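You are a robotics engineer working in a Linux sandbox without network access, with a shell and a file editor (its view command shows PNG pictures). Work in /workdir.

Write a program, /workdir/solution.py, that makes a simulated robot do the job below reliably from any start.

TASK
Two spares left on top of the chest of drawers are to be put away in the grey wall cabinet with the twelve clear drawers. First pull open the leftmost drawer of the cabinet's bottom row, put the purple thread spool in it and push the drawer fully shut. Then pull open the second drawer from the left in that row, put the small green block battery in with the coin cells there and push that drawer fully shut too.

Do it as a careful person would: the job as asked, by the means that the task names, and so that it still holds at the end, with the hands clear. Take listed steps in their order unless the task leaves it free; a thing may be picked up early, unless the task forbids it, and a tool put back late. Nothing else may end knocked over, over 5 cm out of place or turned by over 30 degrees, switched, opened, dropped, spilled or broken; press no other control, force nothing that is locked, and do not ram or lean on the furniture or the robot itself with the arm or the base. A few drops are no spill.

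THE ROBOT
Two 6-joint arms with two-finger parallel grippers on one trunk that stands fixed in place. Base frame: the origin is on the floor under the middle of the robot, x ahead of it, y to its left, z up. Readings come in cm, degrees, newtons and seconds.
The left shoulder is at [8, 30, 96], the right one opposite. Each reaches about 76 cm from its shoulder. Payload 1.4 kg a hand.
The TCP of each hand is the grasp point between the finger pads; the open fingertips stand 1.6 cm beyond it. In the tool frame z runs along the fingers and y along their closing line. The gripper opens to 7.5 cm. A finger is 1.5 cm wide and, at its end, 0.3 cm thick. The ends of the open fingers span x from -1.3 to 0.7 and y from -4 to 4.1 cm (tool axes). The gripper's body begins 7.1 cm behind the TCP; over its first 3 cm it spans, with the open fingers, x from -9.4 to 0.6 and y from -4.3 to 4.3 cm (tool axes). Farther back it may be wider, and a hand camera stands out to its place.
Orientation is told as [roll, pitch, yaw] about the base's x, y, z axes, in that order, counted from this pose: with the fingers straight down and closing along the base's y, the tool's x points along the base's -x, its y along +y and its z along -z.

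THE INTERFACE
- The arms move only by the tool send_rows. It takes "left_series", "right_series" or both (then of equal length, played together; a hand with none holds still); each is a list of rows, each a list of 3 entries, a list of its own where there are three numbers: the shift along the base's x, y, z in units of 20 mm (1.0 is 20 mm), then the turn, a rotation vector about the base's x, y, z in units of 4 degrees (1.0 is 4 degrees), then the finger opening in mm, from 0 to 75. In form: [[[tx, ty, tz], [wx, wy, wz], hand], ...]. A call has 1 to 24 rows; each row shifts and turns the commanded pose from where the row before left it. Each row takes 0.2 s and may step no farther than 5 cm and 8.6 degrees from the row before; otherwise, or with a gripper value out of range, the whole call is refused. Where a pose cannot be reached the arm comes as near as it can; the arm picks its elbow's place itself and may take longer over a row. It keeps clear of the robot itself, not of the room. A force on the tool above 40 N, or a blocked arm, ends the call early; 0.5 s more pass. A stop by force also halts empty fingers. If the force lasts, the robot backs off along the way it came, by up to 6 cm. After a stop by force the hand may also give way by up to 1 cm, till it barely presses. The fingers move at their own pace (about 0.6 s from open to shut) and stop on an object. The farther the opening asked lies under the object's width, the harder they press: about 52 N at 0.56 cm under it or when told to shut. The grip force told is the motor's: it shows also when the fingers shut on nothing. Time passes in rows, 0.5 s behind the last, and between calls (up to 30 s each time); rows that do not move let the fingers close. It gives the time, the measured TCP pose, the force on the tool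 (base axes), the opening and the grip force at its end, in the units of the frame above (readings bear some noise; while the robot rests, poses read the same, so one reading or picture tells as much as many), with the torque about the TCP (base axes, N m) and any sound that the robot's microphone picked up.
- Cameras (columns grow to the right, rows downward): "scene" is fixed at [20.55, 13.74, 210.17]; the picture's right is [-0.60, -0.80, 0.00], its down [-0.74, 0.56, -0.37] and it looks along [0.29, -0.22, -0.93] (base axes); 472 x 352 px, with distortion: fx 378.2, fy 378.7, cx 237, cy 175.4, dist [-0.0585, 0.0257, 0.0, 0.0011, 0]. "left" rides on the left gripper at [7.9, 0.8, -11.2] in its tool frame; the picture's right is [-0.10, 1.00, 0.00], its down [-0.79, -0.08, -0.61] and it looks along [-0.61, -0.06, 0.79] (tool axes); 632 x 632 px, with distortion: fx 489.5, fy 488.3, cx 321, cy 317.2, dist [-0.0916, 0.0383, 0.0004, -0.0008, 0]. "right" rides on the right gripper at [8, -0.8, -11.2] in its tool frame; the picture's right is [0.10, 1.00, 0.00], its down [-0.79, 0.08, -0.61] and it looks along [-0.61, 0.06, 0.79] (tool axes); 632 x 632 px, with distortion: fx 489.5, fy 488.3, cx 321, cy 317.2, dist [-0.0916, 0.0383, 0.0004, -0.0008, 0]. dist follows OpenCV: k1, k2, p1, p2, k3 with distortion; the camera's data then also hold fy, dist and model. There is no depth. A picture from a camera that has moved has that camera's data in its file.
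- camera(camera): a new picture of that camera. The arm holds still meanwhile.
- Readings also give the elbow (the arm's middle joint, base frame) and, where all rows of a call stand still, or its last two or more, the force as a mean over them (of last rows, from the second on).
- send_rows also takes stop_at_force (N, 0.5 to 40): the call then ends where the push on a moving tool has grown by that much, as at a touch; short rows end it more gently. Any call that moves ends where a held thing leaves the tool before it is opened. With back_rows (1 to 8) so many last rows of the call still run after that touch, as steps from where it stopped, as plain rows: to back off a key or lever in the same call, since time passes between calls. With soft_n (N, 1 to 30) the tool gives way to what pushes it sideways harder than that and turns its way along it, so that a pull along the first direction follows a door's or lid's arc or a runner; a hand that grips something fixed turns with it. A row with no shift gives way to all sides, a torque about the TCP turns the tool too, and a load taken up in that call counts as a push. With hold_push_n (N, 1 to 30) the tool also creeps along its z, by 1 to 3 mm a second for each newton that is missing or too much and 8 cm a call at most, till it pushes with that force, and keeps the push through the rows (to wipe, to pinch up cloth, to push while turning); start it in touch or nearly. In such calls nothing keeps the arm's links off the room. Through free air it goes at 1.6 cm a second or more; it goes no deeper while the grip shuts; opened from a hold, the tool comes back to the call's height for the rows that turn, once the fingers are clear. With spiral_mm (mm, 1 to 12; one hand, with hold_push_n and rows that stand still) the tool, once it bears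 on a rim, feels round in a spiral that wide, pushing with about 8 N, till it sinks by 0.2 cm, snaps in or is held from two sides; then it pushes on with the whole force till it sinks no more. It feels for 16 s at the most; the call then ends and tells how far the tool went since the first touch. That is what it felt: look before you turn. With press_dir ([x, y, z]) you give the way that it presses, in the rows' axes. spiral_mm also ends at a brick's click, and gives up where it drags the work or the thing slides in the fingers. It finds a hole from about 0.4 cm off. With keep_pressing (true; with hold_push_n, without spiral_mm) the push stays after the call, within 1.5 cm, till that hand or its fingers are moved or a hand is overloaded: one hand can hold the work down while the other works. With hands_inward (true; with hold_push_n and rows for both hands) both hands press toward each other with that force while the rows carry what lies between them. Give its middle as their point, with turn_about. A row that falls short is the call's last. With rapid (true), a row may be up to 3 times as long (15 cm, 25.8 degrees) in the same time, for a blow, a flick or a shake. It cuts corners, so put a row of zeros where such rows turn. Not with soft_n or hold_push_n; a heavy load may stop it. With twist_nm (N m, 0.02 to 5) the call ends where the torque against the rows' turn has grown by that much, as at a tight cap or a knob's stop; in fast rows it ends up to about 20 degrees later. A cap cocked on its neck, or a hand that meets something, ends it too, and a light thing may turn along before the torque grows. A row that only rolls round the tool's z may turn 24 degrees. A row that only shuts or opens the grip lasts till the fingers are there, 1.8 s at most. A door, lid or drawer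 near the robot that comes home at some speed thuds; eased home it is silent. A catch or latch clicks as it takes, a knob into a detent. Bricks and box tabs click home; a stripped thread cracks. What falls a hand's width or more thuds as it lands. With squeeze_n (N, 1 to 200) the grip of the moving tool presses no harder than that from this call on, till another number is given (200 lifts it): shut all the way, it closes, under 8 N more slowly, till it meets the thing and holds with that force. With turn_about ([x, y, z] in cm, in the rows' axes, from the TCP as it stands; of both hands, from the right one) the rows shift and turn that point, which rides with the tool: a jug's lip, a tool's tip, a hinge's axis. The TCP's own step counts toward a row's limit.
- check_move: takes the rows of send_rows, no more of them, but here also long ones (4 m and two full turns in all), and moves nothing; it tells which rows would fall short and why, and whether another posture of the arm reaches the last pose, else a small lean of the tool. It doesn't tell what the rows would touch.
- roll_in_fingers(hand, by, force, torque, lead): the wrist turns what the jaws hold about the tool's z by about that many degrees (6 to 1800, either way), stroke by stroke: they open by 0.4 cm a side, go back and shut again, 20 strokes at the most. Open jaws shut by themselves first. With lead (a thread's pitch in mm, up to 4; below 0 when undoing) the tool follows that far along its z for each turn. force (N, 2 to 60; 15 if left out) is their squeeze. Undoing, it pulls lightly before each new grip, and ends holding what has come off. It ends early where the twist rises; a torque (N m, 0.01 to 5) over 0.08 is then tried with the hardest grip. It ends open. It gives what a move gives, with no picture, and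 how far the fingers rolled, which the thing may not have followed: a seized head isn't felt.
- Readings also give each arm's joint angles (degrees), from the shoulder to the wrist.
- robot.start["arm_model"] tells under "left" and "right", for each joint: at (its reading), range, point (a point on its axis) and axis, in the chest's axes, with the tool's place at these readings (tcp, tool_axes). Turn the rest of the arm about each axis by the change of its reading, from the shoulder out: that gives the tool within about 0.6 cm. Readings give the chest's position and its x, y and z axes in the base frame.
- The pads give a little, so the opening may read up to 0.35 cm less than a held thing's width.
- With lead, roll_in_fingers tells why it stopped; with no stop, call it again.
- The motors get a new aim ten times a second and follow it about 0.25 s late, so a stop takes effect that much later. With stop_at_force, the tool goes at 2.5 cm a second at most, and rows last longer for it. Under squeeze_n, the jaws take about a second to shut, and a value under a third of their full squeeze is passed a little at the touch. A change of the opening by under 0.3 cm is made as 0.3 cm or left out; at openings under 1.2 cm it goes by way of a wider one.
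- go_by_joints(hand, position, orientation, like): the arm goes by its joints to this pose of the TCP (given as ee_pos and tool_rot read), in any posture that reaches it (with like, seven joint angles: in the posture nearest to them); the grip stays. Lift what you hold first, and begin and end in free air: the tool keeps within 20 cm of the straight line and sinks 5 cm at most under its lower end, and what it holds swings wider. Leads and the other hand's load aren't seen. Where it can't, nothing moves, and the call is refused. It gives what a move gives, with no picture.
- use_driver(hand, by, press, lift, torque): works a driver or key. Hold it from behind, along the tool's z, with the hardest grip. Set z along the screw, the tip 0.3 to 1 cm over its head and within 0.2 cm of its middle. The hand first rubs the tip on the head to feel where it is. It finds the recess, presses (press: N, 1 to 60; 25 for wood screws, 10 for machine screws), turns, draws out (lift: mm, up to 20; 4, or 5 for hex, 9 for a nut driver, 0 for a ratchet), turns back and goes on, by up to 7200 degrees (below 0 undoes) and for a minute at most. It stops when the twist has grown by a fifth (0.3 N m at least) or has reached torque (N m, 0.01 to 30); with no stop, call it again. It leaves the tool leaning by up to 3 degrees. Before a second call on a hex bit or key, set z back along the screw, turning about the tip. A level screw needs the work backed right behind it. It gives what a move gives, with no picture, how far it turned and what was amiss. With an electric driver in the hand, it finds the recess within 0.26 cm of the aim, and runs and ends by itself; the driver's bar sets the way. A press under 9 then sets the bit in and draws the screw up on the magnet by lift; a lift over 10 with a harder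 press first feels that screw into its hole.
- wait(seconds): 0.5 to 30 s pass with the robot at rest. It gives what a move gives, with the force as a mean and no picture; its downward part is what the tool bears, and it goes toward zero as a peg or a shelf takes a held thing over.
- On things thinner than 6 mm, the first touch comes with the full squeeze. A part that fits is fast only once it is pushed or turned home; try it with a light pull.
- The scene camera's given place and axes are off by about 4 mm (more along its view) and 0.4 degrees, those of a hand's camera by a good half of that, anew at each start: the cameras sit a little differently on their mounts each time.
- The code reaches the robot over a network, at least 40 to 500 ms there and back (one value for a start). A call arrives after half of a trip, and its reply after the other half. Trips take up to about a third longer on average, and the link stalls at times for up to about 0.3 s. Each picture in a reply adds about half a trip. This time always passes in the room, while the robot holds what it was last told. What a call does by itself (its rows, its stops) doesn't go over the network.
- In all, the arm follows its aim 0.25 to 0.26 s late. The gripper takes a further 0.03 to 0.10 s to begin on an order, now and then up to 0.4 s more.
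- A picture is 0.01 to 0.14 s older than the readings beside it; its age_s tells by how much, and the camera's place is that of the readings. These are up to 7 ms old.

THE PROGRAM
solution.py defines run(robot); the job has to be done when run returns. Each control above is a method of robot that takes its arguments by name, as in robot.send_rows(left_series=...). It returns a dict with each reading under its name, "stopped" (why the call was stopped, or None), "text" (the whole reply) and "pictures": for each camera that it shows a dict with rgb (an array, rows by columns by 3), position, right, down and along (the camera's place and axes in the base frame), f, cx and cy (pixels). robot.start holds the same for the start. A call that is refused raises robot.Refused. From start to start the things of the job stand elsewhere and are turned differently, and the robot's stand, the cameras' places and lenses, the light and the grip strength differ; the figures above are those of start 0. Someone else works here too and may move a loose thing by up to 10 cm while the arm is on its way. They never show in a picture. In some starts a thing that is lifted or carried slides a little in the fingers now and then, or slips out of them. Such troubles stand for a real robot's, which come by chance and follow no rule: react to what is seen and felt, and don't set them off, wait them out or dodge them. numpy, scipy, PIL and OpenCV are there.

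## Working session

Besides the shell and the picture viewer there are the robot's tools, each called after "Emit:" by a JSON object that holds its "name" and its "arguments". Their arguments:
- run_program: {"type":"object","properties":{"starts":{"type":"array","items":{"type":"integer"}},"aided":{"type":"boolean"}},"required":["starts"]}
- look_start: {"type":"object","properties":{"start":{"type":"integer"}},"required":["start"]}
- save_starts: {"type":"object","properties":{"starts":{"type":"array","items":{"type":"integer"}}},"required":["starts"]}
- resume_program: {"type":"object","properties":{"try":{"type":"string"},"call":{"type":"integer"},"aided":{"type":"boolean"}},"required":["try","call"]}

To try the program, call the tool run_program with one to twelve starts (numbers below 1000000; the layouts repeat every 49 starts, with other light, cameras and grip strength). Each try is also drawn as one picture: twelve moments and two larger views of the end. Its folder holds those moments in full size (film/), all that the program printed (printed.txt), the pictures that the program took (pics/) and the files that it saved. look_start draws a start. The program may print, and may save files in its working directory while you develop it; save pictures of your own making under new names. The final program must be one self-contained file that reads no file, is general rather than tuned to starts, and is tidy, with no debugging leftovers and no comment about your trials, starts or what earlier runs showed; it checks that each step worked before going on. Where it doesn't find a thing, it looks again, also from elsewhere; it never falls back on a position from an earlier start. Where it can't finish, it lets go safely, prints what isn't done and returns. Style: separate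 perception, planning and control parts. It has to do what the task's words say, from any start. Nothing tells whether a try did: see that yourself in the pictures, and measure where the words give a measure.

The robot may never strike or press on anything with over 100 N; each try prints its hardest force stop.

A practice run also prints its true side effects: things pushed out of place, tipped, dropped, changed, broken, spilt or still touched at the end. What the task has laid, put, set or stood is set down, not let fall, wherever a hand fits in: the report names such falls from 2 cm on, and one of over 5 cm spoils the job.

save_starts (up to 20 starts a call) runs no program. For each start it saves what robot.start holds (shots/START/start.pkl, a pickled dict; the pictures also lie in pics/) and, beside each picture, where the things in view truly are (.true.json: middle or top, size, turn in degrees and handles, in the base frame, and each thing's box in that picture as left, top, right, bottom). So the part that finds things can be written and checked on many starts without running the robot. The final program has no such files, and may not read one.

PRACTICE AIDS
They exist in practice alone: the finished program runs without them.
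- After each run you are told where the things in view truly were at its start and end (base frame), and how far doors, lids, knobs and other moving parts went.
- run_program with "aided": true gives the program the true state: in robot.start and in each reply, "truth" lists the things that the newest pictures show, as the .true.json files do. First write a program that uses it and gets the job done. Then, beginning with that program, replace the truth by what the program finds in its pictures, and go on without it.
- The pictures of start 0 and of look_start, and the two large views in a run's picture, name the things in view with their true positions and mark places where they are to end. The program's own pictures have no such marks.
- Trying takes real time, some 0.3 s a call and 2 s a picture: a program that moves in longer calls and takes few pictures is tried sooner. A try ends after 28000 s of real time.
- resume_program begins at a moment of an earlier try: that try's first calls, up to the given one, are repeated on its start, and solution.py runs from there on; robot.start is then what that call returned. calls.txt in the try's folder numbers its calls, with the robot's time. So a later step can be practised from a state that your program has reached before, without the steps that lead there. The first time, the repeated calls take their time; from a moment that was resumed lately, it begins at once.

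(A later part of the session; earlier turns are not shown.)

```bash
cd /workdir && cat build.sh && wc -l src/* dev/tail.py && cat src/a_geometry.py
```

```text
#!/bin/sh
# build.sh [dev]
cd /workdir; cat src/a_geometry.py src/b_cabinet.py src/c_items.py src/d_planning.py src/e_control.py src/f_task.py > solution.py
[ "$1" = dev ] && cat dev/tail.py >> solution.py
python -c "import solution"
  183 src/a_geometry.py
  272 src/b_cabinet.py
  217 src/c_items.py
  264 src/d_planning.py
  128 src/e_control.py
  249 src/f_task.py
   41 dev/tail.py
 1354 total
import numpy as np
import cv2
from scipy import ndimage
from scipy.optimize import least_squares
from scipy.spatial.transform import Rotation


# ======================================================================================
# Geometry: poses (4 x 4, cm), cameras and the arms' kinematics
# ======================================================================================

FINGERS_DOWN = np.diag([-1.0, 1.0, -1.0])
UP = np.array([0.0, 0.0, 1.0])


def pose(position=(0, 0, 0), rotation=None):
    T = np.eye(4)
    T[:3, 3] = position
    if rotation is not None:
        T[:3, :3] = rotation
    return T


def inverse(T):
    return pose(-T[:3, :3].T @ T[:3, 3], T[:3, :3].T)


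def apply(T, points):
    return np.asarray(points, float) @ T[:3, :3].T + T[:3, 3]


def shifted(T, shift):
    return pose(T[:3, 3] + shift, T[:3, :3])


def turn(vector):
    """The rotation matrix of a rotation vector in degrees."""
    return cv2.Rodrigues(np.radians(np.asarray(vector, float)))[0]


def turn_of(R):
    return Rotation.from_matrix(R).as_rotvec(degrees=True)


def unit(v):
    return np.asarray(v, float) / np.linalg.norm(v)


def wrap(angle, period=360.0):
    return (angle + period / 2) % period - period / 2


def aim(dip, heading=0.0, roll=0.0):
    """Tool axes with the fingers `dip` degrees under the level, rolled about themselves."""
    return turn([0, 0, heading]) @ turn([0, dip - 90, 0]) @ FINGERS_DOWN @ turn([0, 0, roll])


def between(A, B, share):
    R = turn(share * turn_of(B[:3, :3] @ A[:3, :3].T)) @ A[:3, :3]
    return pose(A[:3, 3] + share * (B[:3, 3] - A[:3, 3]), R)


def apart(A, B):
    """The distance (cm) and the angle (degrees) between two poses."""
    return (np.linalg.norm(B[:3, 3] - A[:3, 3]),
            np.linalg.norm(turn_of(B[:3, :3] @ A[:3, :3].T)))


def line_of_poses(A, B, step, step_turn):
    distance, angle = apart(A, B)
    n = int(max(1, np.ceil(distance / step), np.ceil(angle / step_turn)))
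    return [between(A, B, (i + 1) / n) for i in range(n)]


class View:
    """A picture with its lens and the pose of its camera."""

    def __init__(self, picture):
        self.rgb = np.ascontiguousarray(picture["rgb"], np.uint8)
        self.focal = np.array([picture["f"], picture.get("fy", picture["f"])], float)
        self.centre = np.array([picture["cx"], picture["cy"]], float)
        self.dist = np.array(picture.get("dist", np.zeros(5)), float)
        axes = np.column_stack([picture["right"], picture["down"], picture["along"]])
        self.told = pose(picture["position"], Rotation.from_matrix(axes).as_matrix())
        self.pose = self.told
        self.free = np.ones(self.rgb.shape[:2], bool)
        self.soft = cv2.GaussianBlur(self.rgb.astype(np.float32), (0, 0), 0.7)
        self.log_grey = np.log(self.soft.mean(axis=2) + 6.0)

    def project(self, points, camera=None):
        """Pixels of points; those behind or far beside the lens land outside the picture."""
        local = apply(inverse(self.pose if camera is None else camera), points)
        depth = np.maximum(local[..., 2], 1e-3)
        x, y = np.clip(local[..., 0] / depth, -2, 2), np.clip(local[..., 1] / depth, -2, 2)
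        k1, k2, p1, p2, k3 = self.dist
        r2 = np.minimum(x * x + y * y, 1.5)
        radial = 1 + r2 * (k1 + r2 * (k2 + r2 * k3))
        u = x * radial + 2 * p1 * x * y + p2 * (r2 + 2 * x * x)
        v = y * radial + p1 * (r2 + 2 * y * y) + 2 * p2 * x * y
        return np.stack([u, v], -1) * self.focal + self.centre

    def rays(self, pixels):
        pixels = np.asarray(pixels, float)
        plain = ((pixels - self.centre) / self.focal).reshape(-1, 1, 2)
        xy = cv2.undistortPoints(plain, np.eye(3), self.dist)[:, 0]
        rays = np.column_stack([xy, np.ones(len(xy))]) @ self.pose[:3, :3].T
        rays /= np.linalg.norm(rays, axis=1, keepdims=True)
        return rays.reshape(pixels.shape[:-1] + (3,))

    def on_level(self, pixels, height):
        rays = self.rays(pixels)
        return self.pose[:3, 3] + rays * ((height - self.pose[2, 3]) / rays[..., 2:])

    def sample(self, image, pixels):
        return ndimage.map_coordinates(image, [pixels[..., 1], pixels[..., 0]], order=1,
                                       mode="nearest")

    def shows(self, pixels):
        """Which pixels lie in the picture and are not behind the gripper."""
        rows, columns = self.free.shape
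        u, v = np.rint(pixels[..., 0]).astype(int), np.rint(pixels[..., 1]).astype(int)
        inside = (u >= 1) & (u < columns - 1) & (v >= 1) & (v < rows - 1)
        return inside & self.free[np.clip(v, 0, rows - 1), np.clip(u, 0, columns - 1)]


class Kinematics:
    """One arm: a turntable, three pitch joints, a wrist yaw and a roll."""

    MOVING = [0, 1, 3, 4, 5, 6]

    def __init__(self, model, chest):
        pick = lambda key: np.array(model[key], float)[self.MOVING]
        self.at, self.range = pick("at"), pick("range")
        self.points = apply(chest, pick("point"))
        self.axes = np.array([unit(a) for a in pick("axis")]) @ chest[:3, :3].T
        tool_axes = Rotation.from_matrix(np.array(model["tool_axes"]).T).as_matrix()
        self.tool = chest @ pose(model["tcp"], tool_axes)
        self.side = -np.sign(self.axes[0, 2])
        tool, points, _ = self.forward([0, 0, 90, 0, 90, 0])
        self.foot = points[0, :2]
        self.shoulder = np.array([points[1, 0] - points[0, 0], points[1, 2]])
        upper, fore = points[2] - points[1], points[3] - points[2]
        self.upper, self.fore = np.linalg.norm(upper), np.linalg.norm(fore)
        self.crook = np.degrees(np.arctan2(fore[2], fore[0]))
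        self.neck = points[4, 0] - points[3, 0]
        self.wrist = apply(inverse(tool), [points[4, 0], points[3, 1], points[3, 2]])

    def forward(self, angles):
        """The tool's pose, with a point on each joint's axis and these axes."""
        T, points, axes = np.eye(4), [], []
        for point, axis, angle in zip(self.points, self.axes, np.asarray(angles) - self.at):
            points.append(apply(T, point))
            axes.append(T[:3, :3] @ axis)
            R = turn(axis * angle)
            T = T @ pose(point - R @ point, R)
        return T @ self.tool, np.array(points), np.array(axes)

    def bearing(self, point):
        return np.degrees(np.arctan2(point[1] - self.foot[1], point[0] - self.foot[0]))

    def solve(self, T, spare=0.5, margin=3.0):
        """Joint angles for a tool pose, or None if it lacks `spare` cm or `margin` degrees."""
        wrist = apply(T, self.wrist)
        out = np.append(unit(wrist[:2] - self.foot), 0.0)
        across = np.cross(UP, out)
        z = T[:3, 2]
        neck = unit([z @ out, z[2]])
        reach = np.array([(wrist[:2] - self.foot) @ out[:2], wrist[2]])
        reach = reach - self.neck * neck - self.shoulder
        span = np.linalg.norm(reach)
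        if not 8.0 < span < self.upper + self.fore - spare:
            return None
        lean = np.arccos((self.upper ** 2 + span ** 2 - self.fore ** 2) / (2 * self.upper * span))
        bend = np.arccos((span ** 2 - self.upper ** 2 - self.fore ** 2) / (2 * self.upper * self.fore))
        shoulder = np.degrees(np.arctan2(*reach) - lean)
        elbow = np.degrees(bend) + self.crook
        pitch = wrap(np.degrees(np.arctan2(*neck)) - shoulder - elbow)
        under = neck[1] * out - neck[0] * UP
        roll = np.degrees(np.arctan2(-T[:3, 1] @ under, T[:3, 0] @ under))
        angles = np.array([-self.side * np.degrees(np.arctan2(out[1], out[0])), shoulder, elbow, pitch,
                           90 + self.side * np.degrees(np.arcsin(z @ across)), -self.side * roll])
        inside = (angles > self.range[:, 0] + margin) & (angles < self.range[:, 1] - margin)
        return angles if inside.all() else None
```

```bash
cd /workdir && cat src/b_cabinet.py
```

```text
# ======================================================================================
# Perception: fitting a model's edges to a picture
# ======================================================================================

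def nudged(T, change):
    """A pose turned about its origin by change[:3] degrees and shifted by change[3:] cm."""
    return pose(T[:3, 3] + change[3:], turn(change[:3]) @ T[:3, :3])


def change_between(A, B):
    return np.concatenate([turn_of(B[:3, :3] @ A[:3, :3].T), B[:3, 3] - A[:3, 3]])


def saturate(value, half):
    return value ** 2 / (value ** 2 + half ** 2)


def ramp(value, low, high):
    return np.clip((value - low) / (high - low), 0, 1)


def strongest_peaks(offsets, strengths, size, count=6):
    filled = np.nan_to_num(strengths)
    peaks = np.where(filled == ndimage.maximum_filter1d(filled, size, axis=1), filled, 0)
    order = np.argsort(-peaks, axis=1)[:, :count]
    return offsets[order], np.take_along_axis(peaks, order, 1)


def fit_to_peaks(places, worth, J, starts, away, slack, widths):
    """Finds pose changes under which each model point (a row of J) meets one of its peaks.

    The window in which peaks count narrows through `widths`. `away` is the present pose's
    distance from the expected one and `slack` what is allowed of it. For each of the `starts`
    this gives the change, the points' offsets under it and their support."""
    prior = np.diag(1 / np.asarray(slack, float) ** 2)
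    support = lambda guess, width: worth * np.exp(-0.5 * ((places - guess[..., None]) / width) ** 2)
    guess = starts
    for width in widths:
        votes = support(guess, width)
        chosen = places[np.arange(len(places)), votes.argmax(-1)]
        weights = votes.max(-1) / width ** 2
        normal = np.einsum("sn,ni,nj->sij", weights, J, J) + prior
        change = np.linalg.solve(normal, ((weights * chosen) @ J - prior @ away)[..., None])[..., 0]
        guess = change @ J.T
    return change, guess, support(guess, 1.7 * widths[-1]).max(-1)


class Edges:
    """Colour profiles across the outline of a model that has the pose T.

    offsets: how far out the samples lie (cm); step: the change of colour at each; inner and
    outer: the colours on its two sides; J: how the outline moves out with the pose."""

    def __init__(self, view, points, directions, T, reach):
        pixels = view.project(apply(T, points))
        along = view.project(apply(T, points + 0.05 * directions)) - pixels
        along /= np.linalg.norm(along, axis=1, keepdims=True) + 1e-9
        out = along[:, ::-1] * [1, -1]
        out *= np.where(np.sum(out * (pixels - pixels.mean(0)), axis=1, keepdims=True) < 0, -1, 1)
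        self.scale = view.focal[0] / max(apply(inverse(view.pose), T[:3, 3])[2], 5.0)
        n = int(np.ceil(2 * reach * self.scale)) + 8
        steps = np.arange(-n, n + 1) / 2
        line = pixels[:, None] + steps[None, :, None] * out[:, None]
        grid = line[:, :, None] + np.linspace(-0.12, 0.12, 4)[:, None] * self.scale * along[:, None, None]
        colour = np.stack([view.sample(view.soft[..., c], grid).mean(2) for c in range(3)], -1)
        before, after = colour[:, 6:-10], colour[:, 10:-6]
        self.step = np.linalg.norm(before - after, axis=2) / (np.linalg.norm(before + after, axis=2) / 2 + 25)
        smooth = ndimage.uniform_filter1d(colour, 5, axis=1)
        self.inner, self.outer = smooth[:, 2:-14], smooth[:, 14:-2]
        self.offsets, self.shown = steps[8:-8] / self.scale, view.shows(line[:, 8:-8])
        self.in_view = view.shows(pixels) & view.shows(pixels - 4 * out)
        moves = [view.project(apply(nudged(T, 0.01 * e), points)) - pixels for e in np.eye(6)]
        self.J = np.sum(np.array(moves) * out, axis=2).T / (0.01 * self.scale)


# ======================================================================================
# Perception: the robot's own fingers, which tell how a hand's camera sits on its mount
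# Points are in the tool's frame, with y counted outward from the finger's inner face.
# ======================================================================================

FINGER_EDGES = np.array([[[0.8, 0.16, 1.3], [0.8, 0.64, -1.38], [0.8, 1.9, -4.4]],
                         [[0.2, -0.1, 1.55], [-1.29, -0.12, 0.04], [-4.08, 0.08, -3.0]]])
FINGER_HULL = np.array([[0.9, 0, 1.5], [0.9, 0.3, 1.5], [-0.4, 0, 1.6], [0.9, 0.9, -1.3], [-5.0, 0, -4.5],
                        [1.2, 0, -7.0], [1.2, 3.0, -6.0], [1.2, 3.0, -7.5], [-5.0, 0, -7.5]])
RAIL_HULL = np.array([[0.7, -9, -6.1], [0.7, 9, -6.1], [0.7, 9, -11], [0.7, -9, -11]])


def gripper_mask(view, tool, gap):
    """Which pixels of a hand's picture the gripper leaves free."""
    hidden = np.zeros(view.free.shape, np.uint8)
    finger = FINGER_HULL + [0, gap / 2, 0]
    for part in (finger, finger * [1, -1, 1], RAIL_HULL):
        pixels = view.project(apply(tool, part)).astype(np.float32)
        cv2.fillConvexPoly(hidden, np.rint(cv2.convexHull(pixels)).astype(np.int32), 1)
    return cv2.dilate(hidden, np.ones((9, 9), np.uint8)) == 0


def finger_outline(gap):
    points, directions = [], []
    for side in ([1, 1, 1], [1, -1, 1]):
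        for edge in (FINGER_EDGES + [0, gap / 2, 0]) * side:
            for a, b in zip(edge, edge[1:]):
                points += [a + share * (b - a) for share in np.linspace(0.12, 0.88, 8)]
                directions += [unit(b - a)] * 8
    return np.array(points), np.array(directions)


def mount_error(views):
    """Where the tool truly is in its supposed frame, from one hand's pictures; None if unclear."""
    T, slack = np.eye(4), [0.25] * 3 + [0.25] * 3
    for reach in (0.8, 0.3, 0.15):
        edges = [Edges(view, *finger_outline(view.gap), view.tool @ T, reach) for view in views]
        size = min(len(each.offsets) for each in edges)
        trim = lambda values: values[..., (values.shape[-1] - size) // 2:][..., :size]
        strength = np.mean([saturate(trim(each.step), 0.07) for each in edges], axis=0)
        places, worth = strongest_peaks(trim(edges[0].offsets), strength, 7)
        J = edges[0].J @ np.kron(np.eye(2), views[0].tool[:3, :3])
        starts = np.array([[0, y, z] for y in (-1, 0, 1) for z in (-1, 0, 1)]) * reach / 2.5 @ J[:, 3:].T
        change, _, votes = fit_to_peaks(places, worth, J, starts, change_between(np.eye(4), T), slack,
                                        np.geomspace(reach / 4, 0.025, 8))
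        best = votes.sum(1).argmax()
        T = nudged(T, change[best])
    return T if np.mean(votes[best] > 0.2) > 0.5 else None


# ======================================================================================
# Perception: the cabinet
# Its frame: the origin lies on the front, where the bottom left cell's lower left bars
# cross; x points into the cabinet, y to the left, z up.
# ======================================================================================

COLUMNS, ROWS = 4, 3
CELL_WIDTH, CELL_HEIGHT = 9.7, 9.73
BAR, OUTER_BAR = 0.45, 0.8


def bar_pieces():
    """Short pieces of the front's bars: middles, directions along and across, and widths."""
    pieces = []
    thick = (OUTER_BAR - BAR) / 2
    shares = (0.2, 0.5, 0.8)
    for j in range(COLUMNS + 1):
        edge = (j == 0) - (j == COLUMNS)
        for z in (CELL_HEIGHT * (k + s) for k in range(ROWS) for s in shares):
            pieces.append([0, edge * thick - CELL_WIDTH * j, z, 0, 0, 1, 0, 1, 0, OUTER_BAR if edge else BAR])
    for k in range(ROWS + 1):
        edge = k == ROWS
        for y in (-CELL_WIDTH * (j + s) for j in range(COLUMNS) for s in shares):
            pieces.append([0, y, edge * thick + CELL_HEIGHT * k, 0, 1, 0, 0, 0, 1, OUTER_BAR if edge else BAR])
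    pieces = np.array(pieces)
    return pieces[:, :3], pieces[:, 3:6], pieces[:, 6:9], pieces[:, 9]


BAR_MIDDLES, BAR_ALONG, BAR_ACROSS, BAR_WIDTHS = bar_pieces()
PROFILE_STEP = 0.04


def across_profiles(view, camera, middles, along, across, offsets, length):
    """Brightness across short straight pieces, as logarithms; NaN where it can't be seen."""
    spread = np.linspace(-length / 2, length / 2, 7)
    points = (middles[:, None, None] + offsets[None, :, None, None] * across[:, None, None]
              + spread[None, None, :, None] * along[:, None, None])
    pixels = view.project(points, camera)
    profiles = view.sample(view.log_grey, pixels).mean(axis=2)
    return np.where(view.shows(pixels).all(axis=2), profiles, np.nan)


def bar_strengths(view, camera, reach):
    """How much each piece's surroundings look like a bright bar, at offsets across it."""
    pad = int(0.7 / PROFILE_STEP)
    n = int(reach / PROFILE_STEP)
    offsets = np.arange(-n - pad, n + pad + 1) * PROFILE_STEP
    profiles = across_profiles(view, camera, BAR_MIDDLES, BAR_ALONG, BAR_ACROSS, offsets, 2.2)
    light = np.exp(profiles)
    slope = np.zeros_like(light)
    slope[:, 2:-2] = (light[:, 4:] - light[:, :-4]) / (light[:, 4:] + light[:, :-4]) * 2
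    index = np.arange(pad, pad + 2 * n + 1)
    half = np.rint(BAR_WIDTHS / 2 / PROFILE_STEP).astype(int)[:, None]
    rise = np.take_along_axis(slope, index - half, 1)
    fall = -np.take_along_axis(slope, index + half, 1)
    y, z = BAR_MIDDLES[:, 1], BAR_MIDDLES[:, 2]
    rise = np.where(((y < -COLUMNS * CELL_WIDTH) | (z == 0))[:, None], np.abs(rise), rise)
    fall = np.where(((y > 0) | (z > ROWS * CELL_HEIGHT))[:, None], np.abs(fall), fall)
    return offsets[index], np.sqrt(np.maximum(rise, 0) * np.maximum(fall, 0))


def bar_sensitivity(camera):
    """How far each piece seems to move across itself for each unit of `nudged`."""
    def seeming(change):
        moved = nudged(camera, change)
        rays = (BAR_MIDDLES - moved[:3, 3]) @ moved[:3, :3] @ camera[:3, :3].T
        hits = camera[:3, 3] - rays * (camera[0, 3] / rays[:, :1])
        return np.sum((hits - BAR_MIDDLES) * BAR_ACROSS, axis=1)
    return np.column_stack([seeming(0.01 * e) / 0.01 for e in np.eye(6)])


def match_bars(view, camera, expected, slack, reach, seeds, window):
    """One linearised fit of the bars: the camera, its score, the pieces found and those in view."""
    offsets, strengths = bar_strengths(view, camera, reach)
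    places, peaks = strongest_peaks(offsets, strengths, 9)
    away = change_between(expected, camera)
    starts = np.array([BAR_ACROSS @ [0, y, z] for y in seeds for z in seeds])
    change, guess, votes = fit_to_peaks(places, saturate(peaks, 0.12), bar_sensitivity(camera), starts,
                                        away, slack, np.geomspace(window, 0.07, 10))
    index = np.clip(np.rint((guess - offsets[0]) / PROFILE_STEP).astype(int), 0, len(offsets) - 1)
    in_view = np.isfinite(strengths[np.arange(len(places)), index])
    scores = (votes - 0.25 * in_view).sum(1) - 0.25 * np.sum(((change + away) / slack) ** 2, axis=1)
    best = scores.argmax()
    return nudged(camera, change[best]), scores[best], votes[best] > 0.3, in_view[best]


class CabinetFit:
    """Where a picture's camera stands in the cabinet's frame, found from the front's bars."""

    def __init__(self, view, expected, slack_turn, slack_shift, reach):
        slack = np.array([slack_turn] * 3 + [slack_shift] * 3)
        seeds = np.linspace(-1, 1, 2 * int(reach / 1.5) + 1) * (reach - 1.0) * (reach >= 1.5)
        camera = match_bars(view, expected, expected, slack, reach + 1.0, seeds, 0.7)[0]
        for near, window in ((1.2, 0.3), (0.5, 0.12), (0.4, 0.1)):
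            camera, score, agree, in_view = match_bars(view, camera, expected, slack, near, [0.0], window)
        self.camera, self.score = camera, score
        self.count, self.share = agree.sum(), agree.sum() / max(in_view.sum(), 1)
        J = bar_sensitivity(camera)[agree]
        self.spread = np.linalg.inv(J.T @ J / 0.06 ** 2 + np.diag(1 / slack ** 2))
        upright = agree & (BAR_ACROSS[:, 1] == 1)
        self.lines = (len(set(BAR_MIDDLES[upright, 1])), len(set(BAR_MIDDLES[agree & ~upright, 2])))

    def sound(self):
        return self.count >= 9 and self.share >= 0.5 and min(self.lines) >= 2


def find_cabinet(view):
    """Searches the wall ahead for the cabinet. Gives the best fit, or None if it isn't sound."""
    guesses = [(x, y, z) for x in (58, 66) for y in range(-8, 27, 6) for z in (107, 113, 119)]
    best = max((CabinetFit(view, inverse(pose(guess)) @ view.pose, 3, 3, 4) for guess in guesses),
               key=lambda fit: fit.score)
    return best if best.sound() and best.count >= 40 else None


class Calibration:
    """The cabinet's pose and the offsets of the arms' joints, refined by each picture of it."""

    JOINTS = {"left": slice(4, 10), "right": slice(10, 16)}
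    MODEL_ERROR = np.diag([0.35] * 3 + [0.15] * 3) ** 2

    def __init__(self):
        self.state = np.array([0.0] * 4 + [0, -0.4, 1.0, 0, 0, 0] * 2)
        self.spread = np.diag([3.0, 3, 3, 1] + [0.8, 0.8, 1.0, 1.5, 2, 3] * 2) ** 2
        self.known = False

    @property
    def cabinet(self):
        return pose(self.state[:3], turn([0, 0, self.state[3]]))

    def offsets(self, name):
        return self.state[self.JOINTS[name]]

    def begin(self, position):
        self.state[:3], self.known = position, True

    def update(self, name, kinematics, view, fit):
        tool, points, axes = kinematics.forward(view.angles + self.offsets(name))
        camera = tool @ view.mount
        effect = lambda axis, point: np.append(axis, np.radians(np.cross(axis, camera[:3, 3] - point)))
        H = np.zeros((6, 16))
        H[3:, :3], H[:, 3] = -np.eye(3), -effect(UP, self.state[:3])
        H[:, self.JOINTS[name]] = np.column_stack(list(map(effect, axes, points)))
        gain = self.spread @ H.T @ np.linalg.inv(H @ self.spread @ H.T + fit.spread + self.MODEL_ERROR)
        self.state = self.state + gain @ change_between(camera, self.cabinet @ fit.camera)
        self.spread = (np.eye(16) - gain @ H) @ self.spread
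```

```bash
cd /workdir && cat src/c_items.py
```

```text
# ======================================================================================
# Perception: the two spares
# A spare's frame lies in the middle of its body, with z along its length.
# ======================================================================================

def hues(rgb):
    """How much greener than red, and how much bluer than green, colours are."""
    logs = np.log(np.asarray(rgb, np.float32) + 5.0)
    return logs[..., 1] - logs[..., 0], logs[..., 2] - logs[..., 1]


def lying(heading, roll=0.0):
    return turn([0, 0, heading]) @ turn([0, 90, 0]) @ turn([0, 0, roll])


class Spool:
    name = "thread spool"
    half = np.array([1.4, 1.4, 2.15])
    thread_radius, thread_half = 1.25, 1.6
    round = True
    levels = (0.12, 0.3)
    like_surroundings = 0.0

    @staticmethod
    def tint(rgb):
        green, blue = hues(rgb)
        return np.minimum(blue, 0.1 - 1.5 * green)

    @staticmethod
    def postures():
        return [np.eye(3)] + [lying(heading) for heading in range(0, 180, 30)]

    def outline(self, eye):
        """Points and directions of the purple part's outline as seen from `eye`."""
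        facing = np.arctan2(eye[1], eye[0])
        graze = np.arccos(min(self.thread_radius / max(np.hypot(*eye[:2]), 1e-6), 0.99))
        rise = abs(eye[2]) / max(np.hypot(*eye[:2]), 1e-6)
        hidden = min(rise * np.sqrt(self.half[0] ** 2 - self.thread_radius ** 2), self.thread_half)
        points, directions = [], []
        for sign in (-1, 1):
            angle = facing + sign * graze
            span = np.linspace(-self.thread_half + 0.15, self.thread_half - 0.15 - hidden, 12)
            for z in span * (1 if eye[2] > 0 else -1):
                points.append([self.thread_radius * np.cos(angle), self.thread_radius * np.sin(angle), z])
                directions.append(UP)
            radius = self.half[0] - 0.05 if sign * eye[2] > self.thread_half else self.thread_radius
            for angle in facing + np.arcsin(np.linspace(-0.8, 0.8, 10)):
                points.append([radius * np.cos(angle), radius * np.sin(angle), sign * self.thread_half])
                directions.append([-np.sin(angle), np.cos(angle), 0])
        return np.array(points), np.array(directions)


class Battery:
    name = "block battery"
    half = np.array([1.3, 0.875, 2.25])
    edge_radius = 0.15
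    round = False
    levels = (0.05, 0.15, 0.3, 0.45)
    like_surroundings = 0.35

    @staticmethod
    def tint(rgb):
        green, blue = hues(rgb)
        return np.minimum(green + 0.05, -2 * blue)

    @staticmethod
    def postures():
        return ([turn([0, 0, yaw]) for yaw in range(0, 180, 30)]
                + [lying(heading, roll) for heading in range(0, 180, 30) for roll in (0, 90)])

    def outline(self, eye):
        """Points and directions of the body's outline as seen from `eye`."""
        core = self.half - self.edge_radius
        points, directions = [], []
        for axis in range(3):
            a, b = (axis + 1) % 3, (axis + 2) % 3
            for sign_a, sign_b in ((-1, -1), (-1, 1), (1, -1), (1, 1)):
                if (sign_a * eye[a] > core[a]) == (sign_b * eye[b] > core[b]):
                    continue
                corner, direction = np.zeros(3), np.eye(3)[axis]
                corner[a], corner[b] = sign_a * core[a], sign_b * core[b]
                out = unit(np.cross(direction, eye - corner))
                out *= np.sign(out @ corner)
                for share in np.linspace(-0.85, 0.85, int(6 * self.half[axis])):
                    points.append(corner + self.edge_radius * out + share * core[axis] * direction)
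                    directions.append(direction)
        return np.array(points), np.array(directions)


def outline_peaks(view, shape, T, reach):
    """The edges of the spare's colour near its outline, with their offsets (cm) and worth."""
    edges = Edges(view, *shape.outline(apply(inverse(T), view.pose[:3, 3])), T, reach)
    inside, outside = shape.tint(edges.inner), shape.tint(edges.outer)
    distinct = np.maximum(ramp(inside - outside, 0.03, 0.25), shape.like_surroundings)
    weights = ramp(inside, -0.02, 0.15) * distinct * edges.shown
    index, steps = strongest_peaks(np.arange(len(edges.offsets)), edges.step, 5, 8)
    return edges, edges.offsets[index], saturate(steps, 0.07) * np.take_along_axis(weights, index, 1)


class SpareFit:
    """A spare's pose in one picture, from a guess and the slack (degrees, cm) that it has."""

    def __init__(self, view, shape, guess, slack, reach=0.9):
        T = guess
        for near in (reach, reach / 2, 0.25, 0.2):
            edges, places, worth = outline_peaks(view, shape, T, near)
            J, in_view, fine = edges.J, edges.in_view, max(0.035, 0.8 / edges.scale)
            starts = np.zeros((1, len(J)))
            if near == reach:
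                across = [0.5 * reach * (a * view.pose[:3, 0] + b * view.pose[:3, 1])
                          for a in (-1, 0, 1) for b in (-1, 0, 1)]
                starts = np.array(across) @ J[:, 3:].T
            change, _, votes = fit_to_peaks(places, worth, J, starts, change_between(guess, T), slack,
                                            np.geomspace(max(near / 2.5, fine), fine, 6))
            best = votes.sum(1).argmax()
            T = nudged(T, np.clip(change[best], -25, 25))
        self.pose = T
        self.seen = in_view.mean()
        self.score = votes[best][in_view].sum() / max(in_view.sum(), 0.6 * len(in_view))


def half_extent(shape, R, direction):
    """How far a spare with these axes reaches from its middle along a direction."""
    local = np.abs(direction @ R)
    return shape.half[2] * local[2] + shape.half[0] * np.hypot(*local[:2]) if shape.round else shape.half @ local


def coloured_patches(view, shape, height):
    """Where patches of the spare's colour and about its size would lie at this height."""
    tint = shape.tint(cv2.GaussianBlur(view.soft, (0, 0), 1.2))
    pixels = []
    for level in shape.levels:
        mask = cv2.morphologyEx(((tint > level) & view.free).astype(np.uint8), cv2.MORPH_OPEN, np.ones((3, 3)))
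        _, _, stats, middles = cv2.connectedComponentsWithStats(mask)
        for area, middle in zip(stats[1:, cv2.CC_STAT_AREA], middles[1:]):
            if view.rays(middle)[2] > -0.05:
                continue
            depth = apply(inverse(view.pose), view.on_level(middle, height))[2]
            scale = view.focal[0] / depth
            if 1.5 < area / scale ** 2 < 25 and all(np.linalg.norm(middle - p) > 0.5 * scale for p in pixels):
                pixels.append(middle)
    return pixels


def find_spare(view, shape, top, allowed=lambda place: True, height_slack=0.7):
    """The best fit of a spare that stands or lies on a surface at height `top`, or None."""
    fits = []
    for pixel in coloured_patches(view, shape, top + 2):
        if not allowed(view.on_level(pixel, top + 2)):
            continue
        for R in shape.postures():
            guess = pose(view.on_level(pixel, top + half_extent(shape, R, UP)), R)
            fits.append(SpareFit(view, shape, guess, [1, 1, 25, 3, 3, height_slack]))
    return max(fits, key=lambda fit: fit.score, default=None)


# ======================================================================================
# Perception: the things that stand near the spares and have to be left alone
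# ======================================================================================

def ring(radius, height):
    angles = np.radians(np.arange(0, 360, 45))
    return np.column_stack([radius * np.cos(angles), radius * np.sin(angles), np.full(8, height)])


class BatteryBox:
    hull = np.array([[x, y, z] for x in (-7.0, 7.0) for y in (-5.5, 5.5) for z in (0.0, 8.0)])
    yaws = (0, 45, 90, 135)
    half, radius = np.array([7.0, 5.5, 4.0]), 0.0

    @staticmethod
    def likeness(rgb):
        green, blue = hues(rgb)
        return ramp(green, -0.15, 0.08) * ramp(-blue, 0.08, 0.25)


class SprayBottle:
    hull = np.vstack([ring(3.3, 0.0), ring(3.3, 8.0), ring(1.2, 15.0)])
    yaws = (0,)
    half, radius = np.array([0.0, 0.0, 9.5]), 4.5

    @staticmethod
    def likeness(rgb):
        green, blue = hues(rgb)
        return ramp(-green, 0.1, 0.3) * ramp(-blue, 0.5, 0.8)


def find_bystander(views, kind, middle):
    """The pose of the foot, near `middle`, at which a thing's outline best covers its colour."""
    shrink = 4
    maps = []
    for view in views:
        area = (shrink * np.linalg.norm(view.pose[:3, 3] - middle) / view.focal[0]) ** 2
        worth = (2 * kind.likeness(view.soft) - 1) * ramp(view.soft.max(axis=2), 8, 30) * view.free
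        maps.append(area * cv2.resize(worth, None, fx=1 / shrink, fy=1 / shrink, interpolation=cv2.INTER_AREA))
    placed = lambda guess: pose(middle + [guess[0], guess[1], 0], turn([0, 0, guess[2]]))

    def cover(guess):
        total, corners = 0.0, apply(placed(guess), kind.hull)
        for view, worth in zip(views, maps):
            pixels = (view.project(corners) + 0.5) / shrink - 0.5
            inside = np.zeros(worth.shape, np.uint8)
            cv2.fillConvexPoly(inside, cv2.convexHull(np.rint(16 * pixels).astype(np.int32)), 1, shift=4)
            total += worth[inside > 0].sum()
        return total

    def climb(guess):
        for step in (2.0, 2.0, 1.0, 1.0, 1.0, 0.5, 0.5, 0.25):
            moves = [(x, y, yaw) for x in (0, -1, 1) for y in (0, -1, 1) for yaw in (0, -6, 6)[:len(kind.yaws)]]
            guess = max((guess + step * np.array(move) for move in moves), key=cover)
        return guess

    x, y, _ = max(((x, y, 90) for x in range(-16, 17, 4) for y in range(-36, 37, 4)), key=cover)
    best = max((climb(np.array([x, y, yaw], float)) for yaw in kind.yaws), key=cover)
    return placed(best) if cover(best) > 30 else None
```

```bash
cd /workdir && cat src/d_planning.py
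```

```text
# ======================================================================================
# Planning: free room, routes, grasps and the way into a drawer
# A drawer's frame is the cabinet's, moved to the drawer's middle line and out with it.
# ======================================================================================

TOP_HEIGHT = 86.0
TRAVEL = 12.5
TAB = np.array([-0.8, 0.0, 5.33])
FACE, INNER_FACE, INNER_BACK, INNER_HALF_WIDTH = 0.1, 0.35, 14.85, 4.15
FLOOR, RIM = 0.93, 9.1

FINGER_CORNER = np.array([0.8, 0.0, 1.35])
FINGER_END = 1.6
FINGER_BALLS = np.array([[0.35, 0.15, 1.0, 0.55], [-0.1, 0.25, 0.0, 0.9], [-0.2, 0.5, -1.6, 1.0],
                         [-1.7, 0.4, -1.6, 0.9], [-0.5, 1.0, -3.6, 1.3], [-3.0, 1.0, -3.8, 1.4],
                         [-0.6, 1.3, -5.8, 1.5], [-4.0, 1.3, -5.8, 1.6]])
HAND_BALLS = np.array([[x, y, -8.5, 1.9] for x in (-1.0, -4.4, -7.8) for y in (-4.0, 0.0, 4.0)]
                      + [[-4.4, 0, z, 3.2] for z in (-11.5, -15.0, -18.0)]
                      + [[8.1, y, -11.8, 1.6] for y in (-0.8, 0.8)] + [[x, 0, -12.5, 1.4] for x in (1, 4.5)])


class Solid:
    """A box with rounded edges."""

    def __init__(self, T, half, radius=0.0):
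        self.into, self.half, self.radius = inverse(T), np.asarray(half, float), radius

    @staticmethod
    def spanning(T, low, high):
        return Solid(T @ pose(np.add(low, high) / 2), np.subtract(high, low) / 2)

    def distance(self, points):
        beyond = np.abs(apply(self.into, points)) - self.half
        return np.linalg.norm(np.maximum(beyond, 0), axis=-1) + np.minimum(beyond.max(-1), 0) - self.radius


class Layout:
    """What is known of the room."""

    def __init__(self, calibration):
        self.calibration = calibration
        self.travel = [0.0] * COLUMNS
        self.bystanders, self.spares = {}, {}

    @property
    def cabinet(self):
        return self.calibration.cabinet

    @property
    def middle(self):
        """The middle of the part of the top that lies in front of the cabinet's left half."""
        return np.append(apply(self.cabinet, [-16.0, -8.0, 0.0])[:2], TOP_HEIGHT)

    def drawer(self, column):
        return self.cabinet @ pose([-self.travel[column], -(column + 0.5) * CELL_WIDTH, 0.0])

    def solids(self, without=None):
        """All that an arm keeps clear of. The room under the cabinet counts as taken."""
        width, height = COLUMNS * CELL_WIDTH, ROWS * CELL_HEIGHT
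        solids = [Solid.spanning(np.eye(4), [-50, -150, 0], [150, 150, TOP_HEIGHT - 0.5])]
        if self.calibration.known:
            solids += [Solid.spanning(self.cabinet, [-1.7, -width - 0.6, -0.3], [16, 0.6, height + 0.6]),
                       Solid.spanning(self.cabinet, [-2.3, -width, -40], [16, 0, -5]),
                       Solid.spanning(self.cabinet, [15, -150, -100], [50, 150, 100])]
        solids += [Solid.spanning(self.drawer(column), [-1.7, -4.5, 0.2], [15, 4.5, RIM])
                   for column in range(COLUMNS) if self.travel[column] > 0]
        solids += [Solid(T @ pose([0, 0, kind.half[2]]), kind.half, kind.radius)
                   for kind, T in self.bystanders.items()]
        return solids + [Solid(T, shape.half - 0.5, 0.5) for shape, T in self.spares.items()
                         if shape is not without]


def body_balls(kinematics, angles, gap, load=None):
    """Balls (x, y, z, radius) that cover an arm, its hand and a load at this pose in the tool's frame."""
    tool, joints, axes = kinematics.forward(angles)
    finger = FINGER_BALLS + [0, gap / 2, 0, 0]
    balls = [finger, finger * [1, -1, 1, 1], HAND_BALLS]
    if load is not None:
        balls.append(np.column_stack([apply(load, [[0, 0, -0.9], [0, 0, 0.9]]), [1.6, 1.6]]))
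    balls = np.vstack(balls)
    wrist = apply(tool, kinematics.wrist)
    outward = axes[4] * np.sign(axes[4] @ np.cross(wrist - joints[3], np.cross(UP, wrist - joints[1])))
    links = np.vstack([np.linspace(joints[1], joints[2], 7)[2:], np.linspace(joints[2], joints[3], 7)[1:],
                       (joints[3] + wrist) / 2, wrist, wrist + 3.5 * outward])
    return np.vstack([np.column_stack([apply(tool, balls[:, :3]), balls[:, 3]]),
                      np.column_stack([links, np.full(len(links), 3.8)])])


class FreeRoom:
    """Judges and plans an arm's moves, in true joint angles, among solids and the other arm's balls."""

    WANTED, LEAST = 3.0, 0.3

    def __init__(self, kinematics, solids, other_balls, gap, load=None):
        self.kin, self.solids, self.other, self.gap, self.load = kinematics, solids, other_balls, gap, load

    def clearances(self, postures):
        balls = np.array([body_balls(self.kin, angles, self.gap, self.load) for angles in postures])
        distances = [solid.distance(balls[..., :3]) for solid in self.solids]
        distances[0] = 2 * distances[0] - balls[..., 3]
        gaps = np.linalg.norm(balls[:, :, None, :3] - self.other[:, :3], axis=-1) - self.other[:, 3]
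        return (np.min(distances + [gaps.min(-1) - 2.0], axis=0) - balls[..., 3]).min(axis=1)

    def leg(self, a, b):
        """The cost of going straight by the joints, and the least clearance on the way."""
        length = np.linalg.norm((b - a) * [0.8, 0.8, 0.7, 0.4, 0.3, 0.15])
        postures = np.linspace(a, b, int(length / 2.0) + 2)
        clearances = self.clearances(postures)
        return length * (1 + 6 * np.mean(np.maximum(self.WANTED - clearances, 0) ** 2)), clearances.min()

    def waypoints(self, a, b):
        ends = [self.kin.forward(angles)[0] for angles in (a, b)]
        tools = [shifted(T, shift - back * unit(T[:3, 3] - np.append(self.kin.foot, T[2, 3])))
                 for T in ends for back in (0, 6, 12) for shift in (0 * UP, 6 * UP, 12 * UP)][1:]
        y = np.mean([T[1, 3] for T in ends] * 2 + [pose([0, self.kin.foot[1], 0])[1, 3]])
        tools += [pose([x, y, z], aim(dip, self.kin.bearing([x, y, z])))
                  for x in (28, 35, 42) for z in (102, 110, 118) for dip in (15, 45)]
        return [angles for angles in (self.kin.solve(T) for T in tools) if angles is not None]

    def route(self, a, b):
        """The corners of the best way from one posture to another, or None."""
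        least = min(self.LEAST, self.clearances([a, b]).min() - 0.1)
        cost, clearance = self.leg(a, b)
        if clearance > min(self.WANTED, self.clearances([a, b]).min()) - 0.1:
            return [b]
        options = [(cost, [b])] if clearance > least else []
        stops = self.waypoints(a, b)
        first = sorted(((*self.leg(a, stop), i) for i, stop in enumerate(stops)))
        last = {i: self.leg(stop, b) for i, stop in enumerate(stops)}
        first = [(cost, i) for cost, clearance, i in first if clearance > least]
        last = sorted((cost, i) for i, (cost, clearance) in last.items() if clearance > least)
        options += [(c + d + 3, [stops[i], b]) for c, i in first for d, j in last if i == j]
        for c, i in first[:5]:
            for d, j in last[:5]:
                cost, clearance = self.leg(stops[i], stops[j])
                if clearance > least:
                    options.append((c + cost + d + 6, [stops[i], stops[j], b]))
        return min(options, key=lambda option: option[0], default=(0, None))[1]


def heading_of(direction):
    return np.degrees(np.arctan2(direction[1], direction[0]))


def stands(T):
    return abs(T[2, 2]) > 0.8


class Grasp:
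    """A grip with the fingers' ends on one end of a spare, so that it hangs far below them."""

    DEPTH = 1.0
    PLAY = 2.4

    def __init__(self, shape, T, dip, heading):
        self.shape, self.dip, self.heading, self.standing = shape, dip, heading, stands(T)
        self.axes = aim(dip, heading)
        self.width = 2 * half_extent(shape, T[:3, :3], self.axes[:, 1])

    def tool(self, T, back=0.0):
        """The tool's pose for the spare at T, or so far back along the fingers."""
        ahead = turn([0, 0, self.heading])[:, 0]
        height = half_extent(self.shape, T[:3, :3], UP)
        if self.standing:
            corner = (height - self.DEPTH) * UP + (0.9 - 0.018 * self.dip) * ahead
        else:
            corner = max(0.55 - height, -0.8) * UP + (self.shape.half[2] - 1.05) * ahead
        return pose(T[:3, 3] + corner - self.axes @ (FINGER_CORNER + [0, 0, back]), self.axes)

    def lifted(self, T):
        return shifted(self.tool(T, 2.0), 4.0 * UP)


def grasp_options(shape, T, bearing):
    if not stands(T):
        headings = heading_of(T[:3, 2]) + np.array([0, 180])
        return [Grasp(shape, T, dip, heading) for heading in headings for dip in (90, 80, 70, 60)]
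    headings = (bearing + np.arange(-60, 61, 10) if shape.round
                else heading_of(T[:3, 0]) + np.arange(0, 360, 90))
    return [Grasp(shape, T, dip, heading) for heading in headings if abs(wrap(heading - bearing)) < 95
            for dip in (30, 36, 44, 54, 66, 80)]


def choose_grasp(room, shape, T):
    """The grasp with the most room round it and the least slant, and its cost; None if none is free."""
    bearing = room.kin.bearing(T[:3, 3])
    best, best_cost = None, np.inf
    for grasp in grasp_options(shape, T, bearing):
        tools = [grasp.tool(T, back) for back in (0.0, 2.0, 4.5, STAND_OFF)] + [grasp.lifted(T)]
        postures = [room.kin.solve(tool, 1.0, 4.0) for tool in tools]
        if any(angles is None for angles in postures):
            continue
        room.gap = grasp.width + grasp.PLAY
        clearance = room.clearances(postures).min()
        cost = (abs(grasp.dip - (30 if grasp.standing else 90)) / 12 + (wrap(grasp.heading - bearing) / 45) ** 2
                + 1.5 * max(2.5 - clearance, 0) ** 2)
        if clearance > -0.3 and cost < best_cost:
            best, best_cost = grasp, cost
    return best, best_cost


STAND_OFF = 7.0


def surface_points(shape):
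    if shape.round:
        return np.vstack([ring(shape.half[0], z) for z in (-shape.half[2], shape.half[2])])
    return np.array([[x, y, z] for x in (-1, 1) for y in (-1, 1) for z in (-1, 1)]) * shape.half


class Release:
    """Where to let a held spare go in an open drawer: as low as the reach and the rim allow."""

    OPENING = 0.9
    WALL_ROOM = 0.7

    def __init__(self, kinematics, drawer, shape, held, width, behind):
        self.kin, self.drawer, self.held = kinematics, drawer, held
        self.points = apply(held, surface_points(shape))
        z = np.arange(FINGER_CORNER[2], -9, -0.2)
        outer = np.interp(-z, -FINGER_EDGES[0, :, 2], FINGER_EDGES[0, :, 1]) + (width + self.OPENING) / 2
        self.underside = np.vstack([np.column_stack([np.full(len(z), FINGER_CORNER[0]), side * outer, z])
                                    for side in (-1, 1)])
        bearing = kinematics.bearing(drawer[:3, 3])
        self.fall, self.tool = np.inf, None
        for heading in np.linspace(0, bearing, 5):
            for dip in np.arange(45, 0, -1.0):
                tool, fall = self.lowest(dip, heading, behind)
                if self.reaches(tool):
                    if fall < self.fall:
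                        self.fall, self.tool, self.dip, self.heading = fall, drawer @ tool, dip, heading
                    break

    def reaches(self, tool):
        return self.kin.solve(self.drawer @ tool, 0.45, 2.0) is not None

    def lowest(self, dip, heading, behind):
        """The tool's lowest pose in the drawer's frame with these axes, and the spare's fall from there."""
        R = aim(dip, heading)
        points = self.points @ R.T
        middle = points.mean(0)
        x = INNER_FACE + max(behind - middle[0], self.WALL_ROOM - points[:, 0].min())
        underside = self.underside @ R.T + [x, -middle[1], 0]
        over_rim = (underside[:, 0] < INNER_FACE) | (np.abs(underside[:, 1]) > INNER_HALF_WIDTH - 0.2)
        z = RIM - underside[over_rim, 2].min()
        return pose([x, -middle[1], z], R), z + points[:, 2].min() - FLOOR

    def way_in(self):
        """Tool poses from in front of the drawer, over its rim and down to the release."""
        end = inverse(self.drawer) @ self.tool
        spot = apply(end, self.held[:3, 3])
        tools = []
        for height in np.linspace(RIM + 1.2, FLOOR + self.fall, 7)[:-1]:
            for dip in np.arange(self.dip, -15, -1.0):
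                R = aim(dip, self.heading)
                xy = spot[:2] - (R @ self.held[:3, 3])[:2]
                tool = pose(np.append(xy, height - (self.points @ R[2]).min()), R)
                if self.reaches(tool):
                    break
            tools.append(tool)
        front = shifted(tools[0], -(spot[0] + 6.5) / np.cos(np.radians(self.heading)) * turn([0, 0, self.heading])[:, 0])
        return [self.drawer @ tool for tool in [front] + tools + [end]]
```

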